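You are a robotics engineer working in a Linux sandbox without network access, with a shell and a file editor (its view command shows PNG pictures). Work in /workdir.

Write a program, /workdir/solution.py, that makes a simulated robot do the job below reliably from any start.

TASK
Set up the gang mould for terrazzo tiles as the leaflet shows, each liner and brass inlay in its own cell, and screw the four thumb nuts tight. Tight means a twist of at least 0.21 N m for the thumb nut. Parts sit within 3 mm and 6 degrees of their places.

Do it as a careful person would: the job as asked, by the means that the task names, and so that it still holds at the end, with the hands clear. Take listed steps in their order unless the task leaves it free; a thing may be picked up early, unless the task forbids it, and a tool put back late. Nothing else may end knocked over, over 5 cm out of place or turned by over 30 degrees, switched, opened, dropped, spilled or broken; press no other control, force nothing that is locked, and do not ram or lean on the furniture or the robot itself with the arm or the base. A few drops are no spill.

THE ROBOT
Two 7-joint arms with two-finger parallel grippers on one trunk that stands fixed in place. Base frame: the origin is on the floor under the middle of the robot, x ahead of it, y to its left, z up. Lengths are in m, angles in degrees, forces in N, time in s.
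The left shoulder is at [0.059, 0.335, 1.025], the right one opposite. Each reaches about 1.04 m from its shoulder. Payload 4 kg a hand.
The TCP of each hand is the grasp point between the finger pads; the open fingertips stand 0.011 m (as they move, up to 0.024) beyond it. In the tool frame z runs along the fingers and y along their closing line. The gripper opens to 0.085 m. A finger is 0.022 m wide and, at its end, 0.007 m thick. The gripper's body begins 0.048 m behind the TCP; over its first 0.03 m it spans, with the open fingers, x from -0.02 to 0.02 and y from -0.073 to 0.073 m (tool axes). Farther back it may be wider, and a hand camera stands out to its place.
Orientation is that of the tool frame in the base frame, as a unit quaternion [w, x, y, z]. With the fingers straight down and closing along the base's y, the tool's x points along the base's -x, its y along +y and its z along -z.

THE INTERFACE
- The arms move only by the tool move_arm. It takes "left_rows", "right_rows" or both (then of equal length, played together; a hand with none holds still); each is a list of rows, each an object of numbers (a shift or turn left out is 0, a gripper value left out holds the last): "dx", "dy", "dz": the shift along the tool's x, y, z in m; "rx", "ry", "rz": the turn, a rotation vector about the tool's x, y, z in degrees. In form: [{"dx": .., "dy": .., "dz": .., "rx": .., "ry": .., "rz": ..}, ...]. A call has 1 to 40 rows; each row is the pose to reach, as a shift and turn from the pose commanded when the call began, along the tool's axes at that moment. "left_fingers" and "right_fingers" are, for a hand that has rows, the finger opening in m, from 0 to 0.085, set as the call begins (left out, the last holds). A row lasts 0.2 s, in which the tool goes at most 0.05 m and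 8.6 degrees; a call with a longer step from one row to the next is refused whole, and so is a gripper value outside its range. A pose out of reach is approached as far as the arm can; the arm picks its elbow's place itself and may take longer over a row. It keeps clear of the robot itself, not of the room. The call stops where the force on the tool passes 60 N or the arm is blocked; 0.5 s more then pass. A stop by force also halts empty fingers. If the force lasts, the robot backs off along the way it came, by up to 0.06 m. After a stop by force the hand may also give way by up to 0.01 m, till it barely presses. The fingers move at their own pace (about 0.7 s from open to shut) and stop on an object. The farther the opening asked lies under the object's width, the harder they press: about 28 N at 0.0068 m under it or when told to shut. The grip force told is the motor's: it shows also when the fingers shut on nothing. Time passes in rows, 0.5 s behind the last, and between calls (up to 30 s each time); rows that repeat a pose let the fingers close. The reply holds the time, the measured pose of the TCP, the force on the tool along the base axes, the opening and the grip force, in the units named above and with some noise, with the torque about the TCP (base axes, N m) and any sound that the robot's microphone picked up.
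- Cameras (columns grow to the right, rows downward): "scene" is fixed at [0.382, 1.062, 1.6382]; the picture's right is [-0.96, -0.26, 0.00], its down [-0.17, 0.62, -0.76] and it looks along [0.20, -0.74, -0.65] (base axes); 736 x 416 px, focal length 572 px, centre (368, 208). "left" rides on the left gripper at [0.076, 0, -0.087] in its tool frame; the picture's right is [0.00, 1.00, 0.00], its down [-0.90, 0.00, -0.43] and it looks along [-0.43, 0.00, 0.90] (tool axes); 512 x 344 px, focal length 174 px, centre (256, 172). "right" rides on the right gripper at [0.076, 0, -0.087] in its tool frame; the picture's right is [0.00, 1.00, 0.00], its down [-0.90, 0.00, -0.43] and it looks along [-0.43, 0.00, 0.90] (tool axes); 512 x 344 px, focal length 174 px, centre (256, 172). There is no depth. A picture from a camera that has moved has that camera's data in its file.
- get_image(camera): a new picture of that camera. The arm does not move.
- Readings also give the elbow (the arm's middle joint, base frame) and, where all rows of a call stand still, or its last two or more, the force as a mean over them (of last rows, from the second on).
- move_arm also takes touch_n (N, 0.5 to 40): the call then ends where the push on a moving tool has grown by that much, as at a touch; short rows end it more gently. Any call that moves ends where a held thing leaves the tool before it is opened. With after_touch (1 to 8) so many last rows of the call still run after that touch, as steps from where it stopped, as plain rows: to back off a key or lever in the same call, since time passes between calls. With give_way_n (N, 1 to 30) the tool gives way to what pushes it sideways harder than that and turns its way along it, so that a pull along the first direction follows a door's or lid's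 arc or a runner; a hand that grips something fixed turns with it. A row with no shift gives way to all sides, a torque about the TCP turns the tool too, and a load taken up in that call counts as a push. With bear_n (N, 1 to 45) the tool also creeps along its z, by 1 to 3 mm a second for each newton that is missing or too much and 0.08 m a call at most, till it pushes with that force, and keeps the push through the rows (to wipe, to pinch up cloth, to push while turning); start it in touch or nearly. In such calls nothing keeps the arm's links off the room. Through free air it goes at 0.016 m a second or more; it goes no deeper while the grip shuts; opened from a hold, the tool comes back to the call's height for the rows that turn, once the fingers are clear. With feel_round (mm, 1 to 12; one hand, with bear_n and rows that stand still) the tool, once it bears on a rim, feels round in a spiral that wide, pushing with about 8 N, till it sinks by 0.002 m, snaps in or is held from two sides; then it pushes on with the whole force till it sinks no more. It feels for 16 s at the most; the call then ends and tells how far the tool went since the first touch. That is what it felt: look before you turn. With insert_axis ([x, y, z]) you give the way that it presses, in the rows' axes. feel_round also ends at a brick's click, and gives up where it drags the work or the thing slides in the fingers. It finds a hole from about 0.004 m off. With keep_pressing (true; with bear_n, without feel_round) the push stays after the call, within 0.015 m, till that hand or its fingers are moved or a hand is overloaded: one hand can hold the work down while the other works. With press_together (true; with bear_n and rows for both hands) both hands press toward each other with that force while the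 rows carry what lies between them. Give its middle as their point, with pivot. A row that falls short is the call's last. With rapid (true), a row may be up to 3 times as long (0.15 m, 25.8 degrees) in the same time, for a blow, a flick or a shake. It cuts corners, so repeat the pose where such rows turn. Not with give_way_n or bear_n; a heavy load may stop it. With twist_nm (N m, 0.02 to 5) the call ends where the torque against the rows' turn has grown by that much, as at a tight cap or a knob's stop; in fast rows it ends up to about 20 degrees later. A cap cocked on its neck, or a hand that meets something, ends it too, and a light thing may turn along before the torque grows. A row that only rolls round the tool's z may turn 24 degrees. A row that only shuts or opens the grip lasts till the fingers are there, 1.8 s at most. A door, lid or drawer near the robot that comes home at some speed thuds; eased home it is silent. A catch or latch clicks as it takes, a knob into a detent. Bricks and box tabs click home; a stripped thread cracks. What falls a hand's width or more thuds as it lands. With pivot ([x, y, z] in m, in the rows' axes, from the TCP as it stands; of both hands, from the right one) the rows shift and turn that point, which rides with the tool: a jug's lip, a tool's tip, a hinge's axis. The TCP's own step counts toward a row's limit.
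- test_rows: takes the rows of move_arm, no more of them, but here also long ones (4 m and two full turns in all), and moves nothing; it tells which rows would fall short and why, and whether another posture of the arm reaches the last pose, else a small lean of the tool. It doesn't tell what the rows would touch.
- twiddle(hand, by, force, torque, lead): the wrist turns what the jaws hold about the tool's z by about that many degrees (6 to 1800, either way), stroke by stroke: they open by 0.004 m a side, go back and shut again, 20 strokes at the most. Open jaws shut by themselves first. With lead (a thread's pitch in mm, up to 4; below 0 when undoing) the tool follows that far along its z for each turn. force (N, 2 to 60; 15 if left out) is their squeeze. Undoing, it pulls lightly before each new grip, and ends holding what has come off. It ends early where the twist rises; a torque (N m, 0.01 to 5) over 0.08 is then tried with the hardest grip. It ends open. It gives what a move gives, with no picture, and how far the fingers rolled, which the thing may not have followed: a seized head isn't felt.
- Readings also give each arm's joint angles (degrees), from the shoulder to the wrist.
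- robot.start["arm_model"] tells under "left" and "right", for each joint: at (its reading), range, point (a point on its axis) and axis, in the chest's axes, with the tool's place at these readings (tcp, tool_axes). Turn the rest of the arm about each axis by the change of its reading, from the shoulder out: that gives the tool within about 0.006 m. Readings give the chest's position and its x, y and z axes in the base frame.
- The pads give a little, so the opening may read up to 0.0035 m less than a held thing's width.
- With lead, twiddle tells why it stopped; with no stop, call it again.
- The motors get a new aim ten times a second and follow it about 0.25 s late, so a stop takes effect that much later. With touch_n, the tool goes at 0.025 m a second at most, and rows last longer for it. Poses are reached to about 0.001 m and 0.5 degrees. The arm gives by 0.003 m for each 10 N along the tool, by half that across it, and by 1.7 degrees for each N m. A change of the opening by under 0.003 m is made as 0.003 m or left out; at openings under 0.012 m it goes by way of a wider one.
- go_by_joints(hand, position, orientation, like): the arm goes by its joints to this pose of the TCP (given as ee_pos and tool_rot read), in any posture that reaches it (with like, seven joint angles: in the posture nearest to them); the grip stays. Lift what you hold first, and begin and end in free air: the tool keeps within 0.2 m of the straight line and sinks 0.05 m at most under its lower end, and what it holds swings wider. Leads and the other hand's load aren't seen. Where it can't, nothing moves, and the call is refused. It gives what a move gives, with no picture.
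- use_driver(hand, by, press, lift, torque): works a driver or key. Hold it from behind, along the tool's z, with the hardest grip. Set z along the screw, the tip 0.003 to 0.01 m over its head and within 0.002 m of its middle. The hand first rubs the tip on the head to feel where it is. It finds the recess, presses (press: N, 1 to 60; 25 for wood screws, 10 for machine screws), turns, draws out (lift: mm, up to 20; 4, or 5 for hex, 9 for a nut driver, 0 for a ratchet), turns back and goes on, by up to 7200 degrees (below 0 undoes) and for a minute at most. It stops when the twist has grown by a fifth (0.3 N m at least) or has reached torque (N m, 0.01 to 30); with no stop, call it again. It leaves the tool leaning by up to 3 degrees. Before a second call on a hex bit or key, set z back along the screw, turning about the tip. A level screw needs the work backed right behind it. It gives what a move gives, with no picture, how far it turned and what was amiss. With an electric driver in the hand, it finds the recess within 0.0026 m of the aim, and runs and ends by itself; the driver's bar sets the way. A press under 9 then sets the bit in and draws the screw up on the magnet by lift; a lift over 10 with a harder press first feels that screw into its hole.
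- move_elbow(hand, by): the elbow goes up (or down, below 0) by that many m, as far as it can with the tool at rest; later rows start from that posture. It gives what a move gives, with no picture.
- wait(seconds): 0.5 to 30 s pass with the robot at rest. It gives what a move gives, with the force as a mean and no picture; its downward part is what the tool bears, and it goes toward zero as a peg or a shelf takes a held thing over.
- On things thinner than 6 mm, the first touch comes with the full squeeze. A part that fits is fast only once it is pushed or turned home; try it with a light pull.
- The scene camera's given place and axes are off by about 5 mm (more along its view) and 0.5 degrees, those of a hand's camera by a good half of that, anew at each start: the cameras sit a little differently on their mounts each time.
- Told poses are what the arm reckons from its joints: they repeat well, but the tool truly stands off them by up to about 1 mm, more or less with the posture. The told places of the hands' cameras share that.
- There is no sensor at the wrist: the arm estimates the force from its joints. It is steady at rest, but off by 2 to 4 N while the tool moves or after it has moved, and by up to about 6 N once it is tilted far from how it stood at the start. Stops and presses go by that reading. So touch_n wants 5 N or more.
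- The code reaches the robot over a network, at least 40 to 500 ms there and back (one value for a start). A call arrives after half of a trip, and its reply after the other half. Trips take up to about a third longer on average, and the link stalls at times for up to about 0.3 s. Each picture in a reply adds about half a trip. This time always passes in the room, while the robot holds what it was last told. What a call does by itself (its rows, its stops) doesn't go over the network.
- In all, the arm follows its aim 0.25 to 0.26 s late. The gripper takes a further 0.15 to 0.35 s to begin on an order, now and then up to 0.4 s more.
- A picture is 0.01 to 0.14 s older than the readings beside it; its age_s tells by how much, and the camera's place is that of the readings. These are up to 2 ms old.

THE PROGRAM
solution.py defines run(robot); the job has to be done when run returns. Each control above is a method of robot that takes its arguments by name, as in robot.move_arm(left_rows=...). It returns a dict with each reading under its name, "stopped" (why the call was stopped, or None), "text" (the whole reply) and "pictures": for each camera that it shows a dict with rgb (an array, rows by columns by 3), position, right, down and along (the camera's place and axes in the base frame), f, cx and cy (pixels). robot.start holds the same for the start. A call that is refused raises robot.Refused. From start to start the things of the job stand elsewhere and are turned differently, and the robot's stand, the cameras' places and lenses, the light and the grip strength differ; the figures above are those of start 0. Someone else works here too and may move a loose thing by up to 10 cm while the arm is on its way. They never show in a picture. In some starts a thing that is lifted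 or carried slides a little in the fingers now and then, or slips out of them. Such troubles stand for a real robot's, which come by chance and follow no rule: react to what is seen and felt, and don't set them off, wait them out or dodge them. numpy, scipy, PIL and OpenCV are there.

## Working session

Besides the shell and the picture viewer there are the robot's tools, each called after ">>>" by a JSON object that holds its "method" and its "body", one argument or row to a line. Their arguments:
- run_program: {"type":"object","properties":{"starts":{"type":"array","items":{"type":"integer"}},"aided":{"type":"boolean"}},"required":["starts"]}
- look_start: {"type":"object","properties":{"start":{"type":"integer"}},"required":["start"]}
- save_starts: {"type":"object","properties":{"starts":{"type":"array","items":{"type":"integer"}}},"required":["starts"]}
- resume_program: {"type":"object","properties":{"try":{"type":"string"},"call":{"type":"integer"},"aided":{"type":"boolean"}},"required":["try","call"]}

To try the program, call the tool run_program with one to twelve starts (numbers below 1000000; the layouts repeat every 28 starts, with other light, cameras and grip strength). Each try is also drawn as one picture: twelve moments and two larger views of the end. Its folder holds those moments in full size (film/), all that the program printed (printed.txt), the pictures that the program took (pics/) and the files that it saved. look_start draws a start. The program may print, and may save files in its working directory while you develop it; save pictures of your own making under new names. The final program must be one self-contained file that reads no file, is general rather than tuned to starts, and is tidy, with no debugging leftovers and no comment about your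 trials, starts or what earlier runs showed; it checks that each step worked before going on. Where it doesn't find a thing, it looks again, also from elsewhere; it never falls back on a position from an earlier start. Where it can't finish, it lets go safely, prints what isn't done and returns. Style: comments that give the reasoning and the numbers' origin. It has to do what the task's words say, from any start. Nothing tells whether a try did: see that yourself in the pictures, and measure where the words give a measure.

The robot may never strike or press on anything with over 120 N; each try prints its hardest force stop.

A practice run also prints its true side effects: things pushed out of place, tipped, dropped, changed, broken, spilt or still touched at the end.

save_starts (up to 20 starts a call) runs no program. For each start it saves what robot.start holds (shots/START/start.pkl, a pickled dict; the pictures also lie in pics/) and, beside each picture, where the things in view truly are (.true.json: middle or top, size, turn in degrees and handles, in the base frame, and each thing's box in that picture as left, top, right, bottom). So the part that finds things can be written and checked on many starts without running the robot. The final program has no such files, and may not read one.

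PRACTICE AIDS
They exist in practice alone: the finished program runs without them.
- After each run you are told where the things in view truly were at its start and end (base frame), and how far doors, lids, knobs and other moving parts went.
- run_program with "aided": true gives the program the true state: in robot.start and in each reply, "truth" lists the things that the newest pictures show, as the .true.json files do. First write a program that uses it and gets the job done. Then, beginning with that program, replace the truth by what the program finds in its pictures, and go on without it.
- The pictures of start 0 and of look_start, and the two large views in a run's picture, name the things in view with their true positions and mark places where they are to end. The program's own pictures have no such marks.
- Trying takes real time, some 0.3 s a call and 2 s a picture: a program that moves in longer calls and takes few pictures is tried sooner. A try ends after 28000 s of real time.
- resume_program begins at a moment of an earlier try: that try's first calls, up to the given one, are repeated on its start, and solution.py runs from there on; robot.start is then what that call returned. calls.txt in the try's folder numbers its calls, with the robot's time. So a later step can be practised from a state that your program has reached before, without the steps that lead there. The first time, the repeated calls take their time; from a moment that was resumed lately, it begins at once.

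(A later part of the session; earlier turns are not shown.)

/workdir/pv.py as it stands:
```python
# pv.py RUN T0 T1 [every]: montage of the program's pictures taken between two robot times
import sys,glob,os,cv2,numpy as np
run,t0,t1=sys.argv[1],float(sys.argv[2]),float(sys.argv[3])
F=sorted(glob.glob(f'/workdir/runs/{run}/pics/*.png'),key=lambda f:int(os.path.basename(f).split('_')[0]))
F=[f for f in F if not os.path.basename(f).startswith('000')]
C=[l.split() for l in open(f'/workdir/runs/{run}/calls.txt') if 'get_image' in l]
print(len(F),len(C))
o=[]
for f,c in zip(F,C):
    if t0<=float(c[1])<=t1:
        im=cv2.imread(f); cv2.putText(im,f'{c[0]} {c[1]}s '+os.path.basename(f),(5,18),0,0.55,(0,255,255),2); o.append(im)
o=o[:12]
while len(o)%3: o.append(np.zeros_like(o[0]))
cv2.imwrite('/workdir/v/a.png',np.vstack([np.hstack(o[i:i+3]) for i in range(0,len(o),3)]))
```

View /workdir/runs/045_start167/film.png

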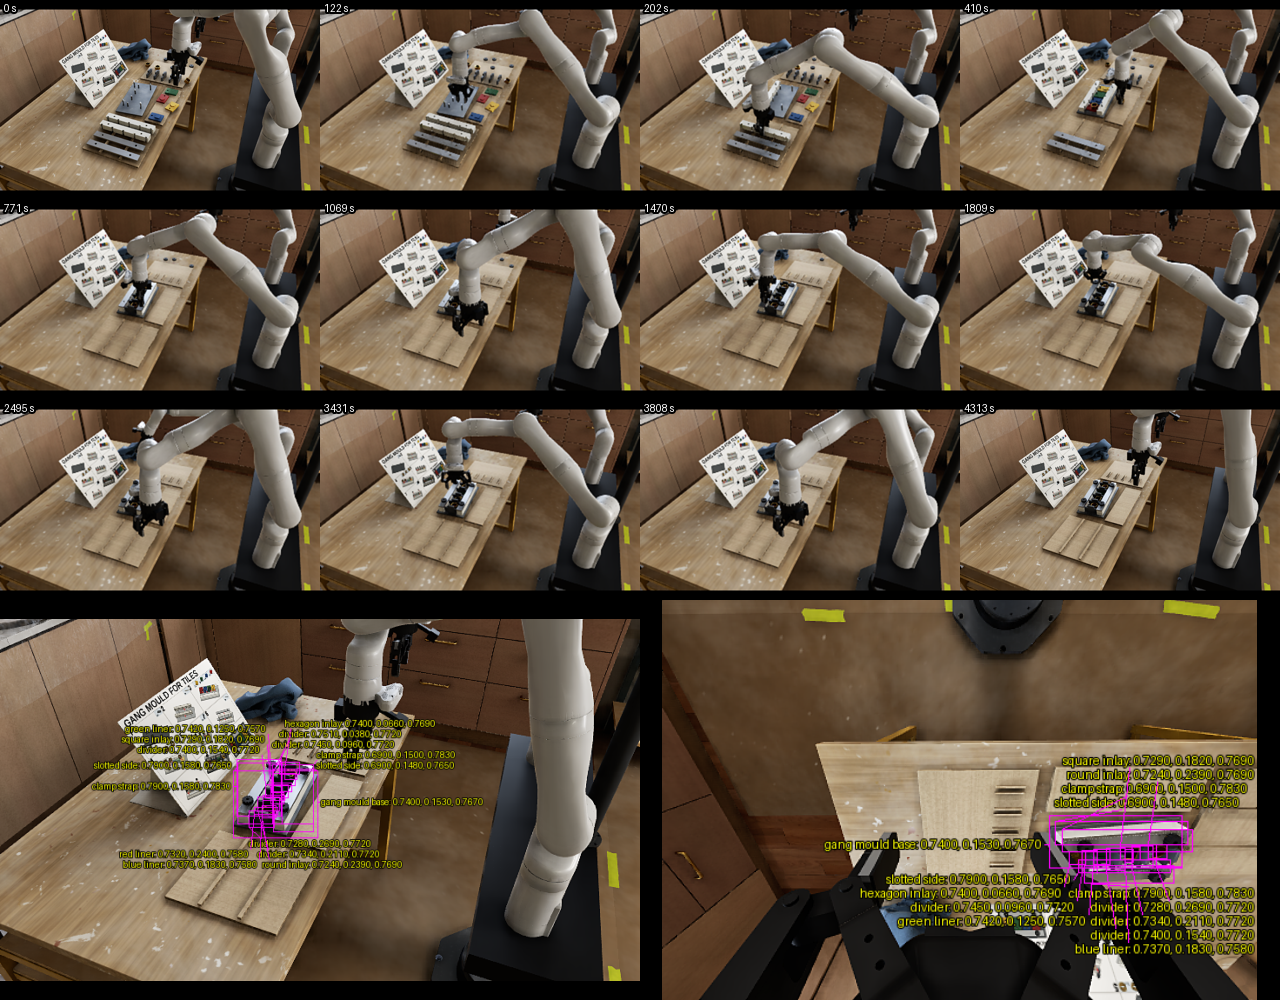

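```bash
cd /workdir && cat src/70_job.py
```

```text
# ---------------------------------------------------------------------------
# The job
# ---------------------------------------------------------------------------

SAFE = TABLE + 0.074   # nothing on the bench is as high: the mould with its nuts comes to 68 mm
# Lines along the bench from which to look: distance ahead and twist of the hand. Each further
# one looks from another side, behind what hid a part before.
SCANS = [(0.67, 90), (0.61, 0), (0.69, 170)]
TWIST = 0.35           # N m: the 0.21 asked for, and what the reading can be off by while the hand turns


def note(*words):
    pass


def check(stopped):
    if stopped:
        raise Trouble(stopped)


def aloft(tool, load=(), level=SAFE):
    """A tool pose, raised till the hand and its load (points in its frame) clear everything."""
    points = np.r_[hand_points(0), hand_points(85), np.reshape(load, (-1, 3))]
    return raised(tool, max(level - apply(tool, points)[:, 2].min(), 0.0))


def parking_place(hand, twist):
    return tool_pose((0.5, 0.52 * SIGN[hand], 0.95), twist * SIGN[hand])


def viewpoints(hand, point):
    """Three tool poses that point at a place, with the camera a third of the way round it each time."""
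    outward = unit((point - shoulder(hand)) * (1, 1, 0))
    for twist in np.arctan2(outward[1], outward[0]) / DEG + np.array([60, 180, 300]) * SIGN[hand]:
        for lean in range(0, 41, 5):   # no more than the reach demands
            tool = shift(*point) @ turn(np.cross(outward, Z), lean) @ tool_pose((0, 0, 0), twist)
            tool = aloft(tool @ shift(z=(SAFE - point[2]) / tool[2, 2]))
            if posture(hand, tool)[0] < REACH:
                break
        yield within_reach(hand, tool)


class Hold:
    """A part in a hand. `grip` is the tool's pose in the part's frame."""

    # How far the part may be from where it is thought to be, about the pads: level along them,
    # across them and upward. Pictures tell its distance poorly, so what has happened to it matters.
    TAKEN = spread(2, 0.3, 0.15, 0.3, 0.15, 0.4)     # it still stands on a known level
    CARRIED = spread(0.4, 0.2, 2.5, 0.2, 0.7, 0.3)   # it may have slid down
    PUSHED = spread(1.3, 0.3, 1.5, 0.3, 2, 0.4)

    def __init__(self, arm, thing, grip, width):
        self.arm, self.thing, self.grip, self.width = arm, thing, grip, width
        self.origin = thing.pose
        self.doubt = self.TAKEN if upright(thing.pose) else self.PUSHED

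    @property
    def load(self):
        return apply(inv(self.grip), self.thing.kind.corners)

    @property
    def lost(self):
        return self.arm.opening < self.width - 4 * MM   # the pads give by 3.5 mm at most

    def refit(self, view):
        """See how the part sits now: it can slide along the pads and turn about their closing line."""
        kind, pose, doubt = self.thing.kind, view.tool @ inv(self.grip), self.doubt
        pads = view.tool @ shift(z=tip_ahead(self.width) - 5 * MM)
        pads = pads @ turn(Y, np.arctan2(pads[2, 0], pads[2, 2]) / DEG)
        axes, most = inv(pose) @ pads, 4 * doubt
        tilts = int(most[4] / DEG / 3)
        turned = [pads @ turn(Y, 3 * step) @ inv(axes) for step in range(-tilts, tilts + 1)]
        turned += [pose @ turn(Z, angle) for angle in (-10, -5, 5, 10, 15) if kind is NUTS]   # it can roll
        offsets = lattice(pads[:3, 0], pads[:3, 2], most[[0, 2]] / MM // 1.5 * 1.5)
        carried, finds = doubt is self.CARRIED, []
        offsets = offsets[offsets[:, 2] < MM] if carried else offsets
        for first in [pose] + sweep(kind, turned, offsets, [view], ())[:2]:
            start = pose @ turn(Z, yaw_of(inv(pose) @ first) * (kind is NUTS))
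            # Nothing slides upward by itself, and a slide of under 1.5 mm is not told from none.
            for loose in (doubt, doubt * (1, 1, 0.1, 1, 1, 1)):
                fit = fit_shape(kind.shape, start, [view], loose, (), (2, 1.5), axes, first)
                step = to_step(inv(pads) @ fit.pose @ axes)
                if not carried or step[2] < -1.5 * MM:
                    break
            # By confirmed length: a pose that hides its doubtful edges must not gain by that.
            finds.append((fit.support * fit.length * np.exp(-((step / doubt)[::2] ** 2).sum() / 15), fit))
        fit = best(finds)[1]
        note("held", *[s / max(fit.length, 1) for s, _ in finds], merit(kind, fit, [view], ()), inv(pads) @ fit.pose @ axes)
        if merit(kind, fit, [view], ()) < FOUND / 3:
            raise Trouble(f"the {kind.name} is not seen in the fingers")
        self.thing.pose, self.grip, self.doubt = fit.pose, inv(fit.pose) @ view.tool, self.CARRIED


class Job:
    def __init__(self, robot):
        self.robot, self.readings = robot, dict(robot.start)
        self.arms = {hand: Arm(robot, hand, self.readings) for hand in HANDS}
        self.bench, self.hold = Bench(), None
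        self.station = None   # where the base is slid to

    # -- Getting about ------------------------------------------------------

    def travel(self, arm, goal, fingers=None):
        """Up, across and down to the goal; the way down ends at a touch."""
        load = self.hold.load if self.hold and self.hold.arm is arm else ()
        start, end = (within_reach(arm.hand, aloft(tool, load)) for tool in (arm.aim, goal))
        across = [aloft(pose, load, SAFE - 0.003) for pose in path(arm.hand, start, end)]
        if apart(arm.aim, start)[0] > 3 * MM:
            check(arm.play(path(arm.hand, arm.aim, start, 0.02)))
        # The elbow drifts sideways over many moves, and the wrist's joints with it.
        drifted = np.abs(arm.joints - posture(arm.hand, arm.aim)[1]).max() > 25
        if not len(load) and (drifted or not passable(arm.hand, [start] + across)):
            arm.move(raised(start, 0.05))   # as far as it gets
            if not arm.swing(raised(end, 0.05)) and arm.swing(parking_place(arm.hand, 180)):
                arm.swing(raised(end, 0.05))
            across = path(arm.hand, arm.aim, end)
        check(arm.play(across + [end], fingers))
        if apart(end, goal)[0] > MM:
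            check(arm.move(goal, pace=0.005, touch_n=12))

    def park(self, arm):
        """Out of the other arm's way and clear of the bench."""
        place = parking_place(arm.hand, 150)
        if apart(arm.aim, place)[0] > 0.02:
            try:
                self.travel(arm, place)
            except Trouble:
                arm.swing(place)

    def use(self, hand):
        self.park(self.arms[HANDS[hand == "left"]])
        return self.arms[hand]

    # -- Looking ------------------------------------------------------------

    def scan(self, hand, ahead, twist):
        """One hand looks along its half of the bench, in pictures that overlap by half."""
        arm, views = self.use(hand), []
        for y in np.arange(0.6, -0.01, -0.12):
            tool = tool_pose((ahead, y * SIGN[hand], 0.873), twist * SIGN[hand])
            self.travel(arm, within_reach(hand, tool), OPEN)
            views.append(arm.look())
        if arm.lens.wood is None:
            arm.lens.learn_wood(views[1:])
            fit_mount(views)
        return views

    def look_round(self, point):
        """Pictures of a place from three sides."""
        arm, views = self.use(HANDS[int(point[1] < 0)]), []
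        for tool in viewpoints(arm.hand, point):
            self.travel(arm, tool, OPEN)
            views.append(arm.look())
        return views

    def search(self, kind, points, views):
        """Look all round these points for missing parts, and then where the pictures suggest.

        A weak find waits till all those places have been seen.
        """
        bench, finds = self.bench, []
        for point in itertools.chain(points, bench.strays(kind, views)):
            finds.append(bench.examine(kind, point, self.look_round(point)))
            bench.accept(finds, 1.5 * CLEARLY, True)
            if not bench.missing([kind]):
                break
        bench.accept(finds, CLEARLY, True)

    def make_sure(self, kinds, views=()):
        for thing in self.bench.loose(*kinds):
            if not thing.sure:
                self.bench.forget(thing)
                self.search(thing.kind, [thing.middle], views)

    def survey(self):
        """Check the known parts and look for all others, from new sides while any is missing."""
        bench, views = self.bench, []
        for ahead, twist in SCANS:
            views += [view for hand in HANDS for view in self.scan(hand, ahead, twist)]
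            bench.find_all(views)
            if bench.missing([BASE]):
                continue
            self.make_sure(PARTS, views)
            for kind in dict.fromkeys(bench.missing(PARTS)):
                if bench.missing([kind]):
                    self.search(kind, [], views)
            if not bench.missing(PARTS):
                return
            note("missing", *[kind.name for kind in bench.missing(PARTS)])
        if bench.missing([BASE]):
            raise Trouble("the base is not to be found")

    # -- The base -----------------------------------------------------------

    def slide_base(self):
        """Both hands take the two near studs and slide the base to where they reach all of it."""
        base = self.bench.base
        # A second attempt keeps the goal of the first, or the two slides would add up.
        goal = working_place(base.pose, self.bench.room(base)) if self.station is None else self.station
        note("slide", base.pose, goal)
        if max(apart(base.pose, goal) / np.array([4 * MM, 2])) < 1:
            return
        studs = np.array([(x, y, STUD_TOP - 16) for x, y in STUDS]) * MM
        near = studs[np.argsort(apply(base.pose, studs)[:, 0])[:2]]
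        near = near[np.argsort(-apply(base.pose, near)[:, 1])]
        grips = {}
        for hand, stud in zip(HANDS, near):
            # Cameras and wrists outward, so that the hands have room side by side.
            twist = -90 * SIGN[hand] + wrap(yaw_of(base.pose) - 90, 180)
            options = [inv(base.pose) @ tool_pose(apply(base.pose, stud), twist, lean * Y)
                       @ shift(z=-tip_ahead(0.0)) for lean in range(0, -26, -5)]
            able = np.isfinite(strain(hand, base.pose @ options, 0.04) + strain(hand, goal @ options, 0.04))
            grips[hand] = options[able.argmax() if able.any() else -1]
        self.park(self.arms["left"])
        for hand in HANDS[::-1]:
            arm = self.arms[hand]
            self.travel(arm, aloft(base.pose @ grips[hand]), 0.03)
            self.bench.refit_mould([arm.look()])
            check(arm.move(base.pose @ grips[hand], pace=0.005, touch_n=10))
        # The two cameras differ a little about the base's place; each hand stays where it is.
        grips = {hand: inv(base.pose) @ arm.aim for hand, arm in self.arms.items()}
        self.together(grips, [base.pose], 0.0)
        if min(arm.opening for arm in self.arms.values()) < 3 * MM:
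            raise Trouble("a hand has missed its stud")
        step, self.station = to_step(inv(base.pose) @ goal), goal
        count = int(apart(base.pose, goal)[0] / 0.003 + apart(base.pose, goal)[1]) + 1
        self.together(grips, [base.pose @ from_step(step * min(i / count, 1)) for i in range(1, count + 3)])
        self.bench.move_mould(goal)
        self.together(grips, [goal], 0.03)
        for arm in self.arms.values():
            check(arm.move(within_reach(arm.hand, aloft(arm.aim)), pace=0.02))
        self.bench.refit_mould([self.arms["left"].look()], widely=True)   # the soft arms let it lag behind

    def together(self, grips, poses, fingers=None):
        """Move both hands with the base through its poses."""
        options = {hand + "_rows": arm.rows([pose @ grips[hand] for pose in poses])
                   for hand, arm in self.arms.items()}
        if fingers is not None:
            options.update({hand + "_fingers": fingers for hand in HANDS})
        stopped = self.arms["left"].record(self.robot.move_arm(**options))
        for hand, arm in self.arms.items():
            arm.resync(None if stopped else poses[-1] @ grips[hand])
        check(stopped)

    # -- Picking and placing ------------------------------------------------

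    def take(self, thing, carry, insist):
        """Grip a part as planned; False if a close look at it calls for a new plan first."""
        arm, kind = self.use(carry.hand), thing.kind

        def above():
            tool = thing.pose @ carry.grip
            way = way_in(tool)
            return within_reach(arm.hand, shift(*way / way[2] * (aloft(tool)[2, 3] - tool[2, 3])) @ tool)

        thing.pose, self.bench.begun, self.bench.searched = carry.origin, True, []
        self.travel(arm, above(), OPEN)
        if not self.bench.confirm(thing, arm.look()) and not (insist and thing.kind is kind and thing.sure):
            return False
        tool, thing.sure = thing.pose @ carry.grip, not askew(thing.pose)   # a failed grip may tip it
        check(arm.move(above(), fingers=carry.width + 2 * carry.play))
        stopped = arm.move(shift(*way_in(tool) * 0.025) @ tool, tool, pace=0.005, touch_n=10)
        self.bench.misses.append(tool)   # till the part is seen in the fingers
        if arm.is_off(tool):   # the fingertips may just touch down
            raise Trouble(stopped or "the hand did not get to the " + kind.name)
        # Closing centres the part between the pads and squares it to them.
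        miss = to_step(inv(tool) @ arm.pose) * (1, 0, 1, 0, 1, 0)
        arm.play([arm.aim], 0.0, free=False)
        state(arm, "gripped %.1f" % (carry.width * 1000))
        if not -0.004 < arm.opening - carry.width < 0.002:
            raise Trouble("the fingers did not close on the " + kind.name)
        self.hold = Hold(arm, thing, carry.grip @ from_step(miss), carry.width)
        self.hold.refit(arm.look())
        self.bench.misses.pop()
        check(arm.move(shift(*way_in(tool) * 0.012) @ arm.aim, pace=0.004))
        return True

    def line_up(self, targets, height):
        """Bring the held part above the best of the targets, and see how it sits in the fingers.

        Returns the target, the fingers' play there and the last picture.
        """
        hold, arm = self.hold, self.hold.arm
        for _ in range(3):
            landing = plan_landing(hold.thing.kind, arm.hand, aloft(arm.aim, hold.load), hold.grip, hold.width,
                                   targets, height, self.bench.room(hold.thing))
            if not landing:
                raise Trouble(f"the {hold.thing.kind.name} can't be set in as it is held")
            goal = raised(landing[0], height) @ hold.grip
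            if apart(arm.aim, goal)[0] > 0.02:
                self.travel(arm, goal)
            else:
                check(arm.move(raised(goal, 0.005), goal, pace=0.005, touch_n=12))
            view = arm.look()
            if hold.lost:
                raise Trouble(f"the {hold.thing.kind.name} has slipped out")
            hold.refit(view)
            if max(apart(goal, raised(landing[0], height) @ hold.grip) / np.array([3 * MM, 2])) < 1:
                break
        return (*landing, view)

    def release(self, play):
        arm, width, self.hold = self.hold.arm, self.hold.width, None
        arm.play([arm.aim], width + 2 * min(play, 0.004), free=False)
        free = shift(*way_in(arm.aim) * 0.028) @ arm.aim
        check(arm.move(free, within_reach(arm.hand, aloft(free)), pace=0.015))

    def set_down(self, spots):
        hold, arm = self.hold, self.hold.arm
        spot, play, _ = self.line_up(spots, 0.025)
        tool = spot @ hold.grip
        if not arm.press(raised(tool, 0.025), raised(tool, 0.006), pace=0.004, force=8):
            arm.press(raised(tool, -0.003), pace=0.001, force=6)
        if hold.lost or arm.pose[2, 3] > tool[2, 3] + 0.008:
            raise Trouble(f"the {hold.thing.kind.name} did not get down to its spot")
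        state(arm, "set down %.1f" % ((arm.pose[2, 3] - tool[2, 3]) * 1000))
        hold.thing.pose, hold.thing.sure = spot, abs(wrap(tilt_of(spot), 90)) < 1   # else it will tip
        self.release(play)

    def fetch(self, seat):
        """Take the best-placed part for a seat, by way of a free spot where one grip won't do."""
        bench = self.bench
        for turn_number in range(12):
            self.make_sure([seat.kind])
            targets = alike(seat.kind, raised(bench.place_of(seat), seat.rest))
            plans = [(*plan_carry(thing, targets, seat.entry + 0.005, bench.room(thing), bench.base.pose), thing)
                     for thing in bench.loose(seat.kind)]
            carry, direct, _, thing = min(plans, key=lambda plan: plan[2] - 30 * bench.urgency(plan[3]),
                                          default=[None] * 4)
            if not carry:   # it may lie other than it seems, or another part of this step is in the way
                for thing in bench.loose(seat.kind):
                    thing.sure = False
                step = next(step for step in bench.steps if seat in step)
                step.append(step.pop(step.index(seat)))
                break
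            note("plan", seat.name, carry.hand, direct, carry.cost, twist_and_lean(carry.grip)[1][1], carry.width * 1000, carry.play * 1000, tilt_of(carry.origin), tilt_of(carry.target))
            if self.take(thing, carry, turn_number % 3 == 2):
                if direct:
                    return
                self.set_down(alike(seat.kind, carry.target) if seat.kind is NUTS else [carry.target])
        raise Trouble("no way was found to bring the " + seat.name)

    def insert(self, seat, tool):
        """Lower the held part into its seat; True if it went all the way."""
        arm = self.hold.arm

        def depth():
            return arm.pose[2, 3] - tool[2, 3]

        if not arm.press(raised(tool, max(seat.entry - 0.009, -0.002)), pace=0.001, force=6):
            arm.press(raised(tool, -0.003), pace=0.002, force=7)
        state(arm, "down %.1f" % (depth() * 1000))
        for push in (8, 8, 15):   # a rim may hold it up, then the shoulder below a stud's thread
            if depth() > 3 * MM and not self.hold.lost:
                arm.play([arm.aim] * 3, bear_n=push, feel_round=3, insert_axis=(-arm.aim[2, :3]).tolist())
                state(arm, "felt %.1f %s" % (depth() * 1000, (arm.pose[:2, 3] - tool[:2, 3]).round(4) * 1000))
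        # Halfway to the lowest ledge that may hold it up: its own guide, or a liner beside it.
        home = (seat.rest + min(seat.entry, LINER * MM)) / 2
        return depth() < home and np.linalg.norm(arm.pose[:2, 3] - tool[:2, 3]) < 6 * MM

    def start_nut(self, seat, tool):
        """Set the held nut on its stud and turn it in by a tooth; True if a light pull finds it fast."""
        arm, grip = self.hold.arm, self.hold.grip
        arm.press(raised(tool, seat.entry - 0.003), pace=0.001, force=6)
        tool = raised(tool, arm.pose[2, 3] - tool[2, 3])
        poses = [tool @ inv(grip) @ turn(Z, -angle) @ grip for angle in np.linspace(0, NUTS.period, 5)]
        # The arm is soft: aiming 4 mm lower presses with about 5 N.
        check(arm.play([raised(pose, -0.004) for pose in poses] + poses[-1:], free=False))
        arm.press(raised(poses[-1], 0.006), pace=0.001, force=6)
        fast = arm.pose[2, 3] < tool[2, 3] + 0.0025
        state(arm, "nut %.1f %s" % ((tool @ inv(grip))[2, 3] * 1000 - 787, fast))
        check(arm.play(poses[-1:], free=False))
        return fast

    def bring_home(self, seat):
        """Put the held part in its seat, with a new look before each attempt; gives the fingers' play."""
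        bench, hold, arm = self.bench, self.hold, self.hold.arm
        height = max(seat.entry + 0.008, 0.022)
        # A nut finds its stud from 1.3 mm off and can't feel round, so it is tried beside the aim too.
        asides = [(0, 0)] * 2 + list(polygon(1.5 * MM, 4)) * (seat.kind is NUTS)
        for aside in asides:
            place = raised(bench.place_of(seat), seat.rest)
            target, play, view = self.line_up(alike(seat.kind, place), height - seat.rest)
            bench.refit_mould([view])
            if seat.on:   # a liner has a little play, mostly in turning about its pin
                offset = bench.seated(seat.on, [view], spread(0.5, 0.2, 0.1, 0.03, 0.03, 0.5))[1]
                seat.on.thing.pose = levelled(seat.on.thing.pose @ offset)
            pose = bench.place_of(seat) @ inv(place) @ target
            tool, lower = shift(*aside) @ pose @ hold.grip, self.start_nut if seat.kind is NUTS else self.insert
            if not arm.press(raised(tool, seat.entry + 0.006), raised(tool, seat.entry + 0.004), pace=0.003, force=8):
                if lower(seat, tool) and not hold.lost:
                    hold.thing.pose = raised(pose, seat.rest * (seat.kind is NUTS))
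                    return play
            self.draw_out(tool[2, 3] + height)
        raise Trouble(f"the {seat.name} does not go in")

    def draw_out(self, level):
        """Lift the held part till the TCP is at this level. A part that sticks is let go of."""
        hold, arm = self.hold, self.hold.arm
        hold.doubt, low = Hold.PUSHED, -np.inf
        arm.play([raised(arm.aim, 0.004)] * 2, free=False)   # takes the push off
        while arm.pose[2, 3] > low + 2 * MM and not hold.lost:
            low = arm.pose[2, 3]
            # Lifting the mould by one edge takes some 12 N.
            if low > level or not arm.press(raised(arm.aim, level - low), pace=0.002, force=10):
                return check(arm.play([arm.aim] * 2))
        hold.thing.pose = arm.pose @ inv(hold.grip)
        self.release(0.003)
        raise Trouble(f"the {hold.thing.kind.name} has stayed behind")

    def check_seat(self, seat, arm):
        """See that a part has stayed where the hand left it; where one picture leaves doubt, look round it."""
        bench, thing, play = self.bench, seat.thing, spread(1, 1, 1, 1, 1, 2)
        for close in (True, False):
            views = [arm.look()] if close else self.look_round(thing.middle)
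            bench.refit_mould(views)
            if bench.seated(seat, views, play)[0] > (CLEARLY if close else FOUND):
                return
        bench.forget(thing)
        raise Trouble(f"the {seat.name} is not seen in its place")

    def fill(self, seat):
        self.fetch(seat)
        arm, play = self.hold.arm, self.bring_home(seat)
        seat.thing = self.hold.thing
        self.release(play)
        if seat.kind is not NUTS:   # a nut has been tried with a pull
            self.check_seat(seat, arm)

    # -- The nuts -----------------------------------------------------------

    def tighten(self, seat, stops):
        """Turn a nut, with strokes of the whole hand about its stud, till so many have met the torque."""
        bench, width = self.bench, 30 * MM
        plan = plan_strokes(bench.place_of(seat), bench.room(seat.thing))
        if not plan:
            raise Trouble(f"no hand can turn {seat.name}")
        arm, grip, stroke = self.use(plan[0]), *plan[1:]
        note("strokes", arm.hand, stroke, *twist_and_lean(grip)[1], twist_and_lean(bench.place_of(seat) @ grip)[0])
        self.travel(arm, within_reach(arm.hand, aloft(bench.place_of(seat) @ grip)), width + 0.012)
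        bench.refit_mould([arm.look()])
        place = bench.place_of(seat)

        def arc(first, last, sink):
            count = int(abs(last - first) / 7.5) + 1
            return [raised(place @ turn(Z, -first - share * (last - first)) @ grip, sink * (0.5 - share))
                    for share in np.arange(1, count + 1) / count]

        def centred():
            """The arm yields to the nut along the closing line, which tells where the stud is."""
            closing = arm.aim[:3, 1]
            return shift(*closing * (closing @ (arm.pose[:3, 3] - arm.aim[:3, 3]))) @ place

        check(arm.move(aloft(place @ grip), raised(place @ grip, 0.5 * MM), pace=0.004, touch_n=10))
        for number in range(max(int(THREAD - seat.turned), 0) // stroke + 12):
            arm.play([arm.aim], 0.0, free=False)
            if not -0.004 < arm.opening - width < 0.002:
                break
            place = centred()
            stopped = arm.play(arc(0, stroke, MM), free=False, twist_nm=TWIST)
            angle, place = -wrap(yaw_of(inv(place) @ arm.aim @ inv(grip))), centred()
            seat.turned += angle
            state(arm, "stroke %d %.0f" % (number, seat.turned))
            arm.play([arm.aim], width + 0.012, free=False)
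            # A twist that rises before the nut can be down comes from something else. The count of
            # degrees may be short, so a nut that hardly turns at all is believed sooner.
            stops -= "torque" in (stopped or "") and seat.turned > (0.8 if angle < 25 else 0.96) * THREAD
            if not stops:
                break
            check(arm.play(arc(angle, 0, -MM)))
        if stops:
            if not seat.tight:   # it may never have caught its thread
                bench.forget(seat.thing)
            raise Trouble(f"{seat.name} does not get tight")
        seat.tight, seat.thing.pose = True, bench.place_of(seat)
        check(arm.move(within_reach(arm.hand, aloft(arm.aim)), pace=0.015))

    # -- The whole ----------------------------------------------------------

    def put_away(self):
        """Set what is held on a free spot, or else back where it came from."""
        hold, arm, bench = self.hold, self.hold.arm, self.bench
        self.draw_out(within_reach(arm.hand, aloft(arm.aim, hold.load))[2, 3])
        try:
            self.set_down(free_spots(hold.thing.kind, bench.room(hold.thing), bench.base.pose) + [hold.origin])
        except Trouble:
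            if self.hold and not hold.lost:
                tool = hold.origin @ hold.grip
                self.travel(arm, within_reach(arm.hand, aloft(tool, hold.load)))
                arm.press(raised(tool, -0.01), pace=0.003, force=7)
                hold.thing.pose = arm.pose @ inv(hold.grip)

    def free_hands(self):
        """Set aside what is held, and lift both hands clear."""
        try:
            if self.hold and not self.hold.lost:
                self.put_away()
        except Trouble as trouble:
            print("While setting a part aside:", trouble)
        if self.hold:   # it has fallen, or will now
            self.hold.thing.pose = self.hold.arm.pose @ inv(self.hold.grip)
            self.bench.forget(self.hold.thing, self.hold.origin)
        self.hold = None
        for arm in self.arms.values():
            if apart(arm.aim, aloft(arm.aim))[0] > 3 * MM:
                arm.play([arm.aim], arm.opening + 0.008, free=False)
                arm.move(within_reach(arm.hand, aloft(arm.aim)), pace=0.01)

    def persist(self, action, *arguments):
        """Do a step; after any trouble, look at the whole bench again and begin the step anew."""
        for attempt in range(6):
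            try:
                if attempt:
                    self.free_hands()
                    self.survey()
                return action(*arguments)
            except (Trouble, self.robot.Refused) as trouble:
                last = trouble
                print(f"{self.readings['time_s']:.0f} s:", trouble)
        raise Trouble(last)

    def begin(self):
        for hand, arm in self.arms.items():
            arm.swing(parking_place(hand, 90))
        self.survey()

    def advance(self, step):
        """Do the next open seat of a step, if there is one."""
        seat = next((seat for seat in step if not seat.done), None)
        if seat and not seat.thing and not self.bench.adopt(seat):
            self.fill(seat)
        if seat and seat.kind is NUTS:
            self.tighten(seat, 3)

    def work(self):
        if not self.bench.things:
            self.persist(self.begin)
            self.persist(self.slide_base)
            dump(self, "base")
        for step in self.bench.steps:
            while not all(seat.done for seat in step):
                self.persist(self.advance, step)
                dump(self, sum(seat.done for seat in self.bench.seats))
        for seat in self.bench.steps[-1][:-1]:   # the later nuts have drawn the straps down further
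            self.persist(self.tighten, seat, 1)

    def finish(self):
        """Let go of everything and take the hands back to where they began."""
        try:
            self.free_hands()
            for arm in self.arms.values():
                self.park(arm)
            for arm in self.arms.values():
                arm.swing(arm.home)
        except (Trouble, self.robot.Refused) as trouble:
            print("While clearing the hands:", trouble)
```

```bash
cd /workdir && awk '$2>1620 && $2<2050' runs/045_start167/calls.txt | cut -c1-110 | awk '{printf "%s %s %s; ", $1,$2,$4}'; python3 pv.py 045_start167 1680 1990
```

```text
768 1622.5 move_arm; 769 1622.6 get_image; 770 1625.1 move_arm; 771 1626.4 move_arm; 772 1629.6 move_arm; 773 1630.8 move_arm; 774 1633.7 move_arm; 775 1635.1 move_arm; 776 1639.0 move_arm; 777 1640.2 move_arm; 778 1643.3 move_arm; 779 1644.5 move_arm; 780 1647.7 move_arm; 781 1648.9 move_arm; 782 1652.0 move_arm; 783 1653.2 move_arm; 784 1656.3 move_arm; 785 1657.5 move_arm; 786 1660.6 move_arm; 787 1661.8 move_arm; 788 1664.9 move_arm; 789 1666.1 move_arm; 790 1669.0 move_arm; 791 1670.4 move_arm; 792 1673.6 move_arm; 793 1674.7 move_arm; 794 1677.8 move_arm; 795 1679.0 move_arm; 796 1682.2 move_arm; 797 1683.3 move_arm; 798 1686.5 move_arm; 799 1687.8 move_arm; 800 1691.0 move_arm; 801 1692.2 move_arm; 802 1695.3 move_arm; 803 1696.6 move_arm; 804 1699.8 move_arm; 805 1701.0 move_arm; 806 1704.1 move_arm; 807 1705.8 move_arm; 808 1709.3 move_arm; 809 1710.5 move_arm; 810 1713.5 move_arm; 811 1714.6 move_arm; 812 1718.8 move_arm; 813 1720.4 move_arm; 814 1723.3 move_arm; 815 1724.9 move_arm; 816 1728.0 move_arm; 817 1729.2 move_arm; 818 1732.3 move_arm; 819 1734.1 move_arm; 820 1737.3 move_arm; 821 1739.3 move_arm; 822 1742.4 move_arm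; 823 1743.7 move_arm; 824 1747.0 move_arm; 825 1748.2 move_arm; 826 1751.3 move_arm; 827 1753.1 move_arm; 828 1756.4 move_arm; 829 1757.6 move_arm; 830 1760.5 move_arm; 831 1761.7 move_arm; 832 1764.9 move_arm; 833 1766.0 move_arm; 834 1769.1 move_arm; 835 1770.3 move_arm; 836 1773.5 move_arm; 837 1774.8 move_arm; 838 1777.9 move_arm; 839 1779.1 move_arm; 840 1782.3 move_arm; 841 1783.4 move_arm; 842 1786.5 move_arm; 843 1787.7 move_arm; 844 1790.9 move_arm; 845 1792.0 move_arm; 846 1795.0 move_arm; 847 1796.2 move_arm; 848 1800.5 move_arm; 849 1801.7 move_arm; 850 1804.8 move_arm; 851 1806.0 move_arm; 852 1809.3 move_arm; 853 1810.5 move_arm; 854 1813.5 move_arm; 855 1814.8 move_arm; 856 1818.0 move_arm; 857 1819.1 move_arm; 858 1822.2 move_arm; 859 1824.1 move_arm; 860 1827.2 move_arm; 861 1828.4 move_arm; 862 1831.5 move_arm; 863 1832.9 move_arm; 864 1836.4 move_arm; 865 1837.6 move_arm; 866 1840.6 move_arm; 867 1841.9 move_arm; 868 1843.4 move_arm; 869 1844.5 move_arm; 870 1845.7 move_arm; 871 1846.8 move_arm; 872 1850.8 move_arm; 873 1852.0 move_arm; 874 1855.0 move_arm; 875 1856.4 move_arm; 876 1860.4 move_arm; 877 1861.5 move_arm; 878 1864.5 move_arm; 879 1866.4 move_arm; 880 1870.3 move_arm; 881 1871.5 move_arm; 882 1874.4 move_arm; 883 1875.6 move_arm; 884 1880.0 move_arm; 885 1881.3 move_arm; 886 1884.4 move_arm; 887 1885.6 move_arm; 888 1890.7 move_arm; 889 1893.1 move_arm; 890 1896.0 move_arm; 891 1897.4 move_arm; 892 1898.3 move_arm; 893 1899.5 move_arm; 894 1900.2 move_arm; 895 1901.4 move_arm; 896 1905.0 move_arm; 897 1906.1 move_arm; 898 1909.1 move_arm; 899 1910.8 move_arm; 900 1914.3 move_arm; 901 1915.5 move_arm; 902 1918.6 move_arm; 903 1919.8 move_arm; 904 1923.7 move_arm; 905 1924.9 move_arm; 906 1928.1 move_arm; 907 1929.4 move_arm; 908 1932.8 move_arm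; 909 1933.9 move_arm; 910 1936.9 move_arm; 911 1938.0 move_arm; 912 1939.4 move_arm; 913 1943.5 move_arm; 914 1943.5 get_image; 915 1945.1 move_arm; 916 1945.2 get_image; 917 1946.7 move_arm; 918 1946.8 get_image; 919 1948.4 move_arm; 920 1948.4 get_image; 921 1950.0 move_arm; 922 1950.0 get_image; 923 1951.6 move_arm; 924 1951.6 get_image; 925 1955.4 move_arm; 926 1957.8 move_arm; 927 1957.8 get_image; 928 1959.4 move_arm; 929 1959.5 get_image; 930 1961.0 move_arm; 931 1961.1 get_image; 932 1962.5 move_arm; 933 1962.5 get_image; 934 1964.1 move_arm; 935 1964.2 get_image; 936 1965.6 move_arm; 937 1965.6 get_image; 938 1981.5 move_arm; 939 1985.2 move_arm; 940 1985.3 get_image; 941 1986.5 move_arm; 942 1993.1 go_by_joints; 943 1994.3 move_arm; 944 1994.3 get_image; 945 1998.3 move_arm; 946 1998.4 get_image; 947 2013.1 move_arm; 948 2015.9 move_arm; 949 2016.0 get_image; 950 2020.0 move_arm; 951 2020.0 get_image; 952 2023.8 move_arm; 953 2023.9 get_image; 954 2037.4 move_arm; 955 2039.9 move_arm; 956 2040.0 get_image; 957 2044.3 move_arm; 958 2044.4 get_image; 959 2048.6 move_arm; 960 2048.7 get_image; 438 438
```

```bash
cd /workdir && awk '$2>1500 && $2<1640' runs/045_start167/calls.txt | cut -c1-110 | awk '{printf "%s %s %s; ", $1,$2,$4}'; python3 pv.py 045_start167 1530 1630; cp v/a.png v/b.png; python3 pv.py 045_start167 1980 2100; cat dev/rec.py dev/full.py mk.sh; grep -n "THREAD" src/*.py | head
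```

```text
711 1503.4 move_arm; 712 1504.5 move_arm; 713 1511.7 move_arm; 714 1512.9 move_arm; 715 1516.7 move_arm; 716 1518.4 move_arm; 717 1522.3 move_arm; 718 1523.5 move_arm; 719 1527.2 move_arm; 720 1528.4 move_arm; 721 1532.4 move_arm; 722 1533.5 move_arm; 723 1537.3 move_arm; 724 1538.5 move_arm; 725 1542.4 move_arm; 726 1543.6 move_arm; 727 1547.4 move_arm; 728 1548.7 move_arm; 729 1552.7 move_arm; 730 1553.8 move_arm; 731 1557.8 move_arm; 732 1559.4 move_arm; 733 1563.4 move_arm; 734 1564.6 move_arm; 735 1567.3 move_arm; 736 1568.5 move_arm; 737 1570.2 move_arm; 738 1571.3 move_arm; 739 1572.5 move_arm; 740 1574.2 move_arm; 741 1575.6 move_arm; 742 1576.7 move_arm; 743 1577.9 move_arm; 744 1580.9 move_arm; 745 1582.0 move_arm; 746 1585.8 go_by_joints; 747 1587.0 move_arm; 748 1587.0 get_image; 749 1588.3 move_arm; 750 1592.2 move_arm; 751 1593.6 move_arm; 752 1593.6 get_image; 753 1595.3 move_arm; 754 1596.7 move_arm; 755 1600.1 move_arm; 756 1601.0 move_arm; 757 1601.1 get_image; 758 1603.0 move_arm; 759 1605.3 move_arm; 760 1607.1 move_arm; 761 1609.2 move_arm; 762 1609.9 move_arm; 763 1611.1 move_arm; 764 1612.4 move_arm; 765 1614.0 move_arm; 766 1617.6 go_by_joints; 767 1618.7 move_arm; 768 1622.5 move_arm; 769 1622.6 get_image; 770 1625.1 move_arm; 771 1626.4 move_arm; 772 1629.6 move_arm; 773 1630.8 move_arm; 774 1633.7 move_arm; 775 1635.1 move_arm; 776 1639.0 move_arm; 438 438
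438 438


import pickle, time, os, sys, builtins
EVENTS=[]
def print(*a):
    t=' '.join(map(str,a)); EVENTS.append(t); log('!!',t)
def log(*a):
    with open('trace.txt','a') as f: builtins.print(*a,file=f)
def summary(job):
    builtins.print('seats',sum(bool(s.thing) for s in job.bench.seats),'tight',sum(s.tight for s in job.bench.seats),'calls',job.robot.n,'cpu',round(time.process_time()))
    for e in EVENTS[-12:]: builtins.print(e[:150])
class Spy:
    """counts calls, logs pictures"""
    def __init__(s,robot): s.r=robot; s.start=robot.start; s.Refused=robot.Refused; s.n=0; s.last=None
    def __getattr__(s,k):
        f=getattr(s.r,k)
        def g(**kw):
            s.n+=1
            try: s.last=f(**kw)
            except s.Refused as e: print('REFUSED',k,e); raise
            with open('replies.txt','a') as h: builtins.print('#',s.n,k,{a:(b if not a.endswith('rows') else (len(b),[round(x*(1000 if i<3 else 1),1) for i,x in enumerate(b[-1].values())])) for a,b in kw.items()},'\n',s.last.get('text'),file=h)
            return s.last
        return g
_look=Arm.look
TAG=['']; JOB=[]
def look(self,tag=None):
    pic=self.robot.get_image(camera=self.hand)
    picture=pic["pictures"][self.hand]
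    small={k:v for k,v in picture.items() if k!='rgb'}; small['png']=cv2.imencode('.png',np.ascontiguousarray(picture['rgb']))[1]
    with open('log.pkl','ab') as f: pickle.dump(dict(things=[(t.kind.name,t.pose) for t in JOB[0].bench.things] if JOB else [],tag=tag or TAG[0],held=(JOB[0].hold.thing.kind.name,JOB[0].hold.grip,JOB[0].hold.doubt is not Hold.PUSHED) if JOB and JOB[0].hold else None,cam=self.hand,pic=small,mount=self.lens.mount.copy(),wood=self.lens.wood,opening=self.opening,truth=pic.get('truth'),t=self.readings['time_s'],J=self.joints,aim=self.aim,n=getattr(self.robot,'n',0)),f)
    log('  [look',self.hand[0],self.robot.n,']')
    return View(picture, self.lens, self.opening)
Arm.look=look
np.set_printoptions(suppress=True,linewidth=200)
def pp(T): return f"[{T[0,3]*1000:.1f} {T[1,3]*1000:.1f} {T[2,3]*1000:.1f}] yaw {yaw_of(T):.1f} tilt {tilt_of(T):.1f}"
def ps(T):
    s=to_step(T); return str(np.round(np.r_[s[:3]*1000,s[3:]/DEG],2))
def state(a,tag=''):
    e=to_step(a.pose@inv(a.aim)); log(tag,a.hand[0],np.round(a.pose[:3,3]*1000,1),'e',np.round((a.pose[:3,3]-a.aim[:3,3])*1000,1),np.round(e[3:]/DEG,2),'F',np.round(a.force,1),'Tq',a.readings[a.hand+'_ft_torque'],'w',round(a.opening*1000,1),a.readings[a.hand+'_gripper_force'],'t',a.readings['time_s'],(a.readings['stopped'] or '')[:70].replace('stopped in row','').replace('the force on the tool changed by as much as was','TOUCH'),[v for k,v in a.readings.items() if 'sound' in k or 'hear' in k] or '')
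def note(*w):
    log(' ',*[(pp(x) if np.linalg.norm(x[:3,3])>.2 else ps(x)) if isinstance(x,np.ndarray) and x.shape==(4,4) else (round(float(x),2) if isinstance(x,(float,np.floating)) else x) for x in w])
ALLK={k.name:k for k in [BASE,SIDES,STRAPS,DIVIDERS,NUTS,TRAY,LINER_TRAY,RACK,CRADLE,*LINERS.values(),*INLAYS.values()]}
def dump(job,name):
    b=job.bench
    d=dict(things=[(t.kind.name,t.pose) for t in b.things],seats=[b.things.index(s.thing) if s.thing else None for s in b.seats],
           arms={h:(a.aim,a.doubt,a.lens.mount,a.lens.wood) for h,a in job.arms.items()},readings={k:v for k,v in job.readings.items() if k not in('pictures','truth')},n=job.robot.n,nuts=[(s.turned,s.tight) for s in b.seats])
    pickle.dump(d,open(f'ck_{name}.pkl','wb')); log('== checkpoint',name,'call',job.robot.n,'t',job.readings['time_s'],'cpu',round(time.process_time()))
def restore(job,f):
    d=pickle.load(open(f,'rb')); b=job.bench
    b.things=[Thing(ALLK[n],p) for n,p in d['things']]
    for s,i in zip(b.seats,d['seats']): s.thing=None if i is None else b.things[i]
    for t in [b.base]+[s.thing for s in b.seats if s.thing]: t.pose=levelled(t.pose)
    for h,a in job.arms.items(): a.aim,a.doubt,a.lens.mount,a.lens.wood=d['arms'][h]
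    job.readings.update(d['readings']); job.robot.n=d['n']
    for s,n in zip(b.seats,d.get('nuts',[])): s.turned,s.tight=n
def devjob(robot,f=None):
    r=Spy(robot); st=r.start
    if f: r.start=dict(pickle.load(open(f,'rb'))['readings'])
    job=Job(r); JOB.append(job)
    if f: restore(job,f)
    return job
def autock(robot,pat='*'):
    import glob
    def d(f):
        r=pickle.load(open(f,'rb'))['readings']; s=robot.start
        return sum(np.abs(np.array(r[k])-s[k]).sum() for k in ('left_joint angles','right_joint angles'))+abs(r['time_s']-s['time_s'])*.02
    f=min(glob.glob(f'/workdir/runs/{pat}/ck_*.pkl'),key=d); log('resuming',f,d(f)); builtins.print('resuming',f,round(d(f),2)); return f
def run(robot):
    job=devjob(robot)
    try: job.work()
    except Trouble as e: print('GIVE UP',e)
    except Exception:
        import traceback; traceback.print_exc(file=sys.stdout)
    job.finish()
    summary(job)
cd /workdir; cat src/*.py dev/rec.py "$@" > solution.py; python3 -c "import ast;ast.parse(open('solution.py').read())"
src/20_models.py:65:THREAD = 2150           # degrees from a nut's first hold on its stud to the strap (7.5 mm at 1.25 mm a turn)
src/60_bench.py:225:                    seat.turned = THREAD * (1 - rise / seat.rest) if seat.kind is NUTS else 0.0
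src/70_job.py:457:        for number in range(max(int(THREAD - seat.turned), 0) // stroke + 12):
src/70_job.py:469:            stops -= "torque" in (stopped or "") and seat.turned > (0.8 if angle < 25 else 0.96) * THREAD
```

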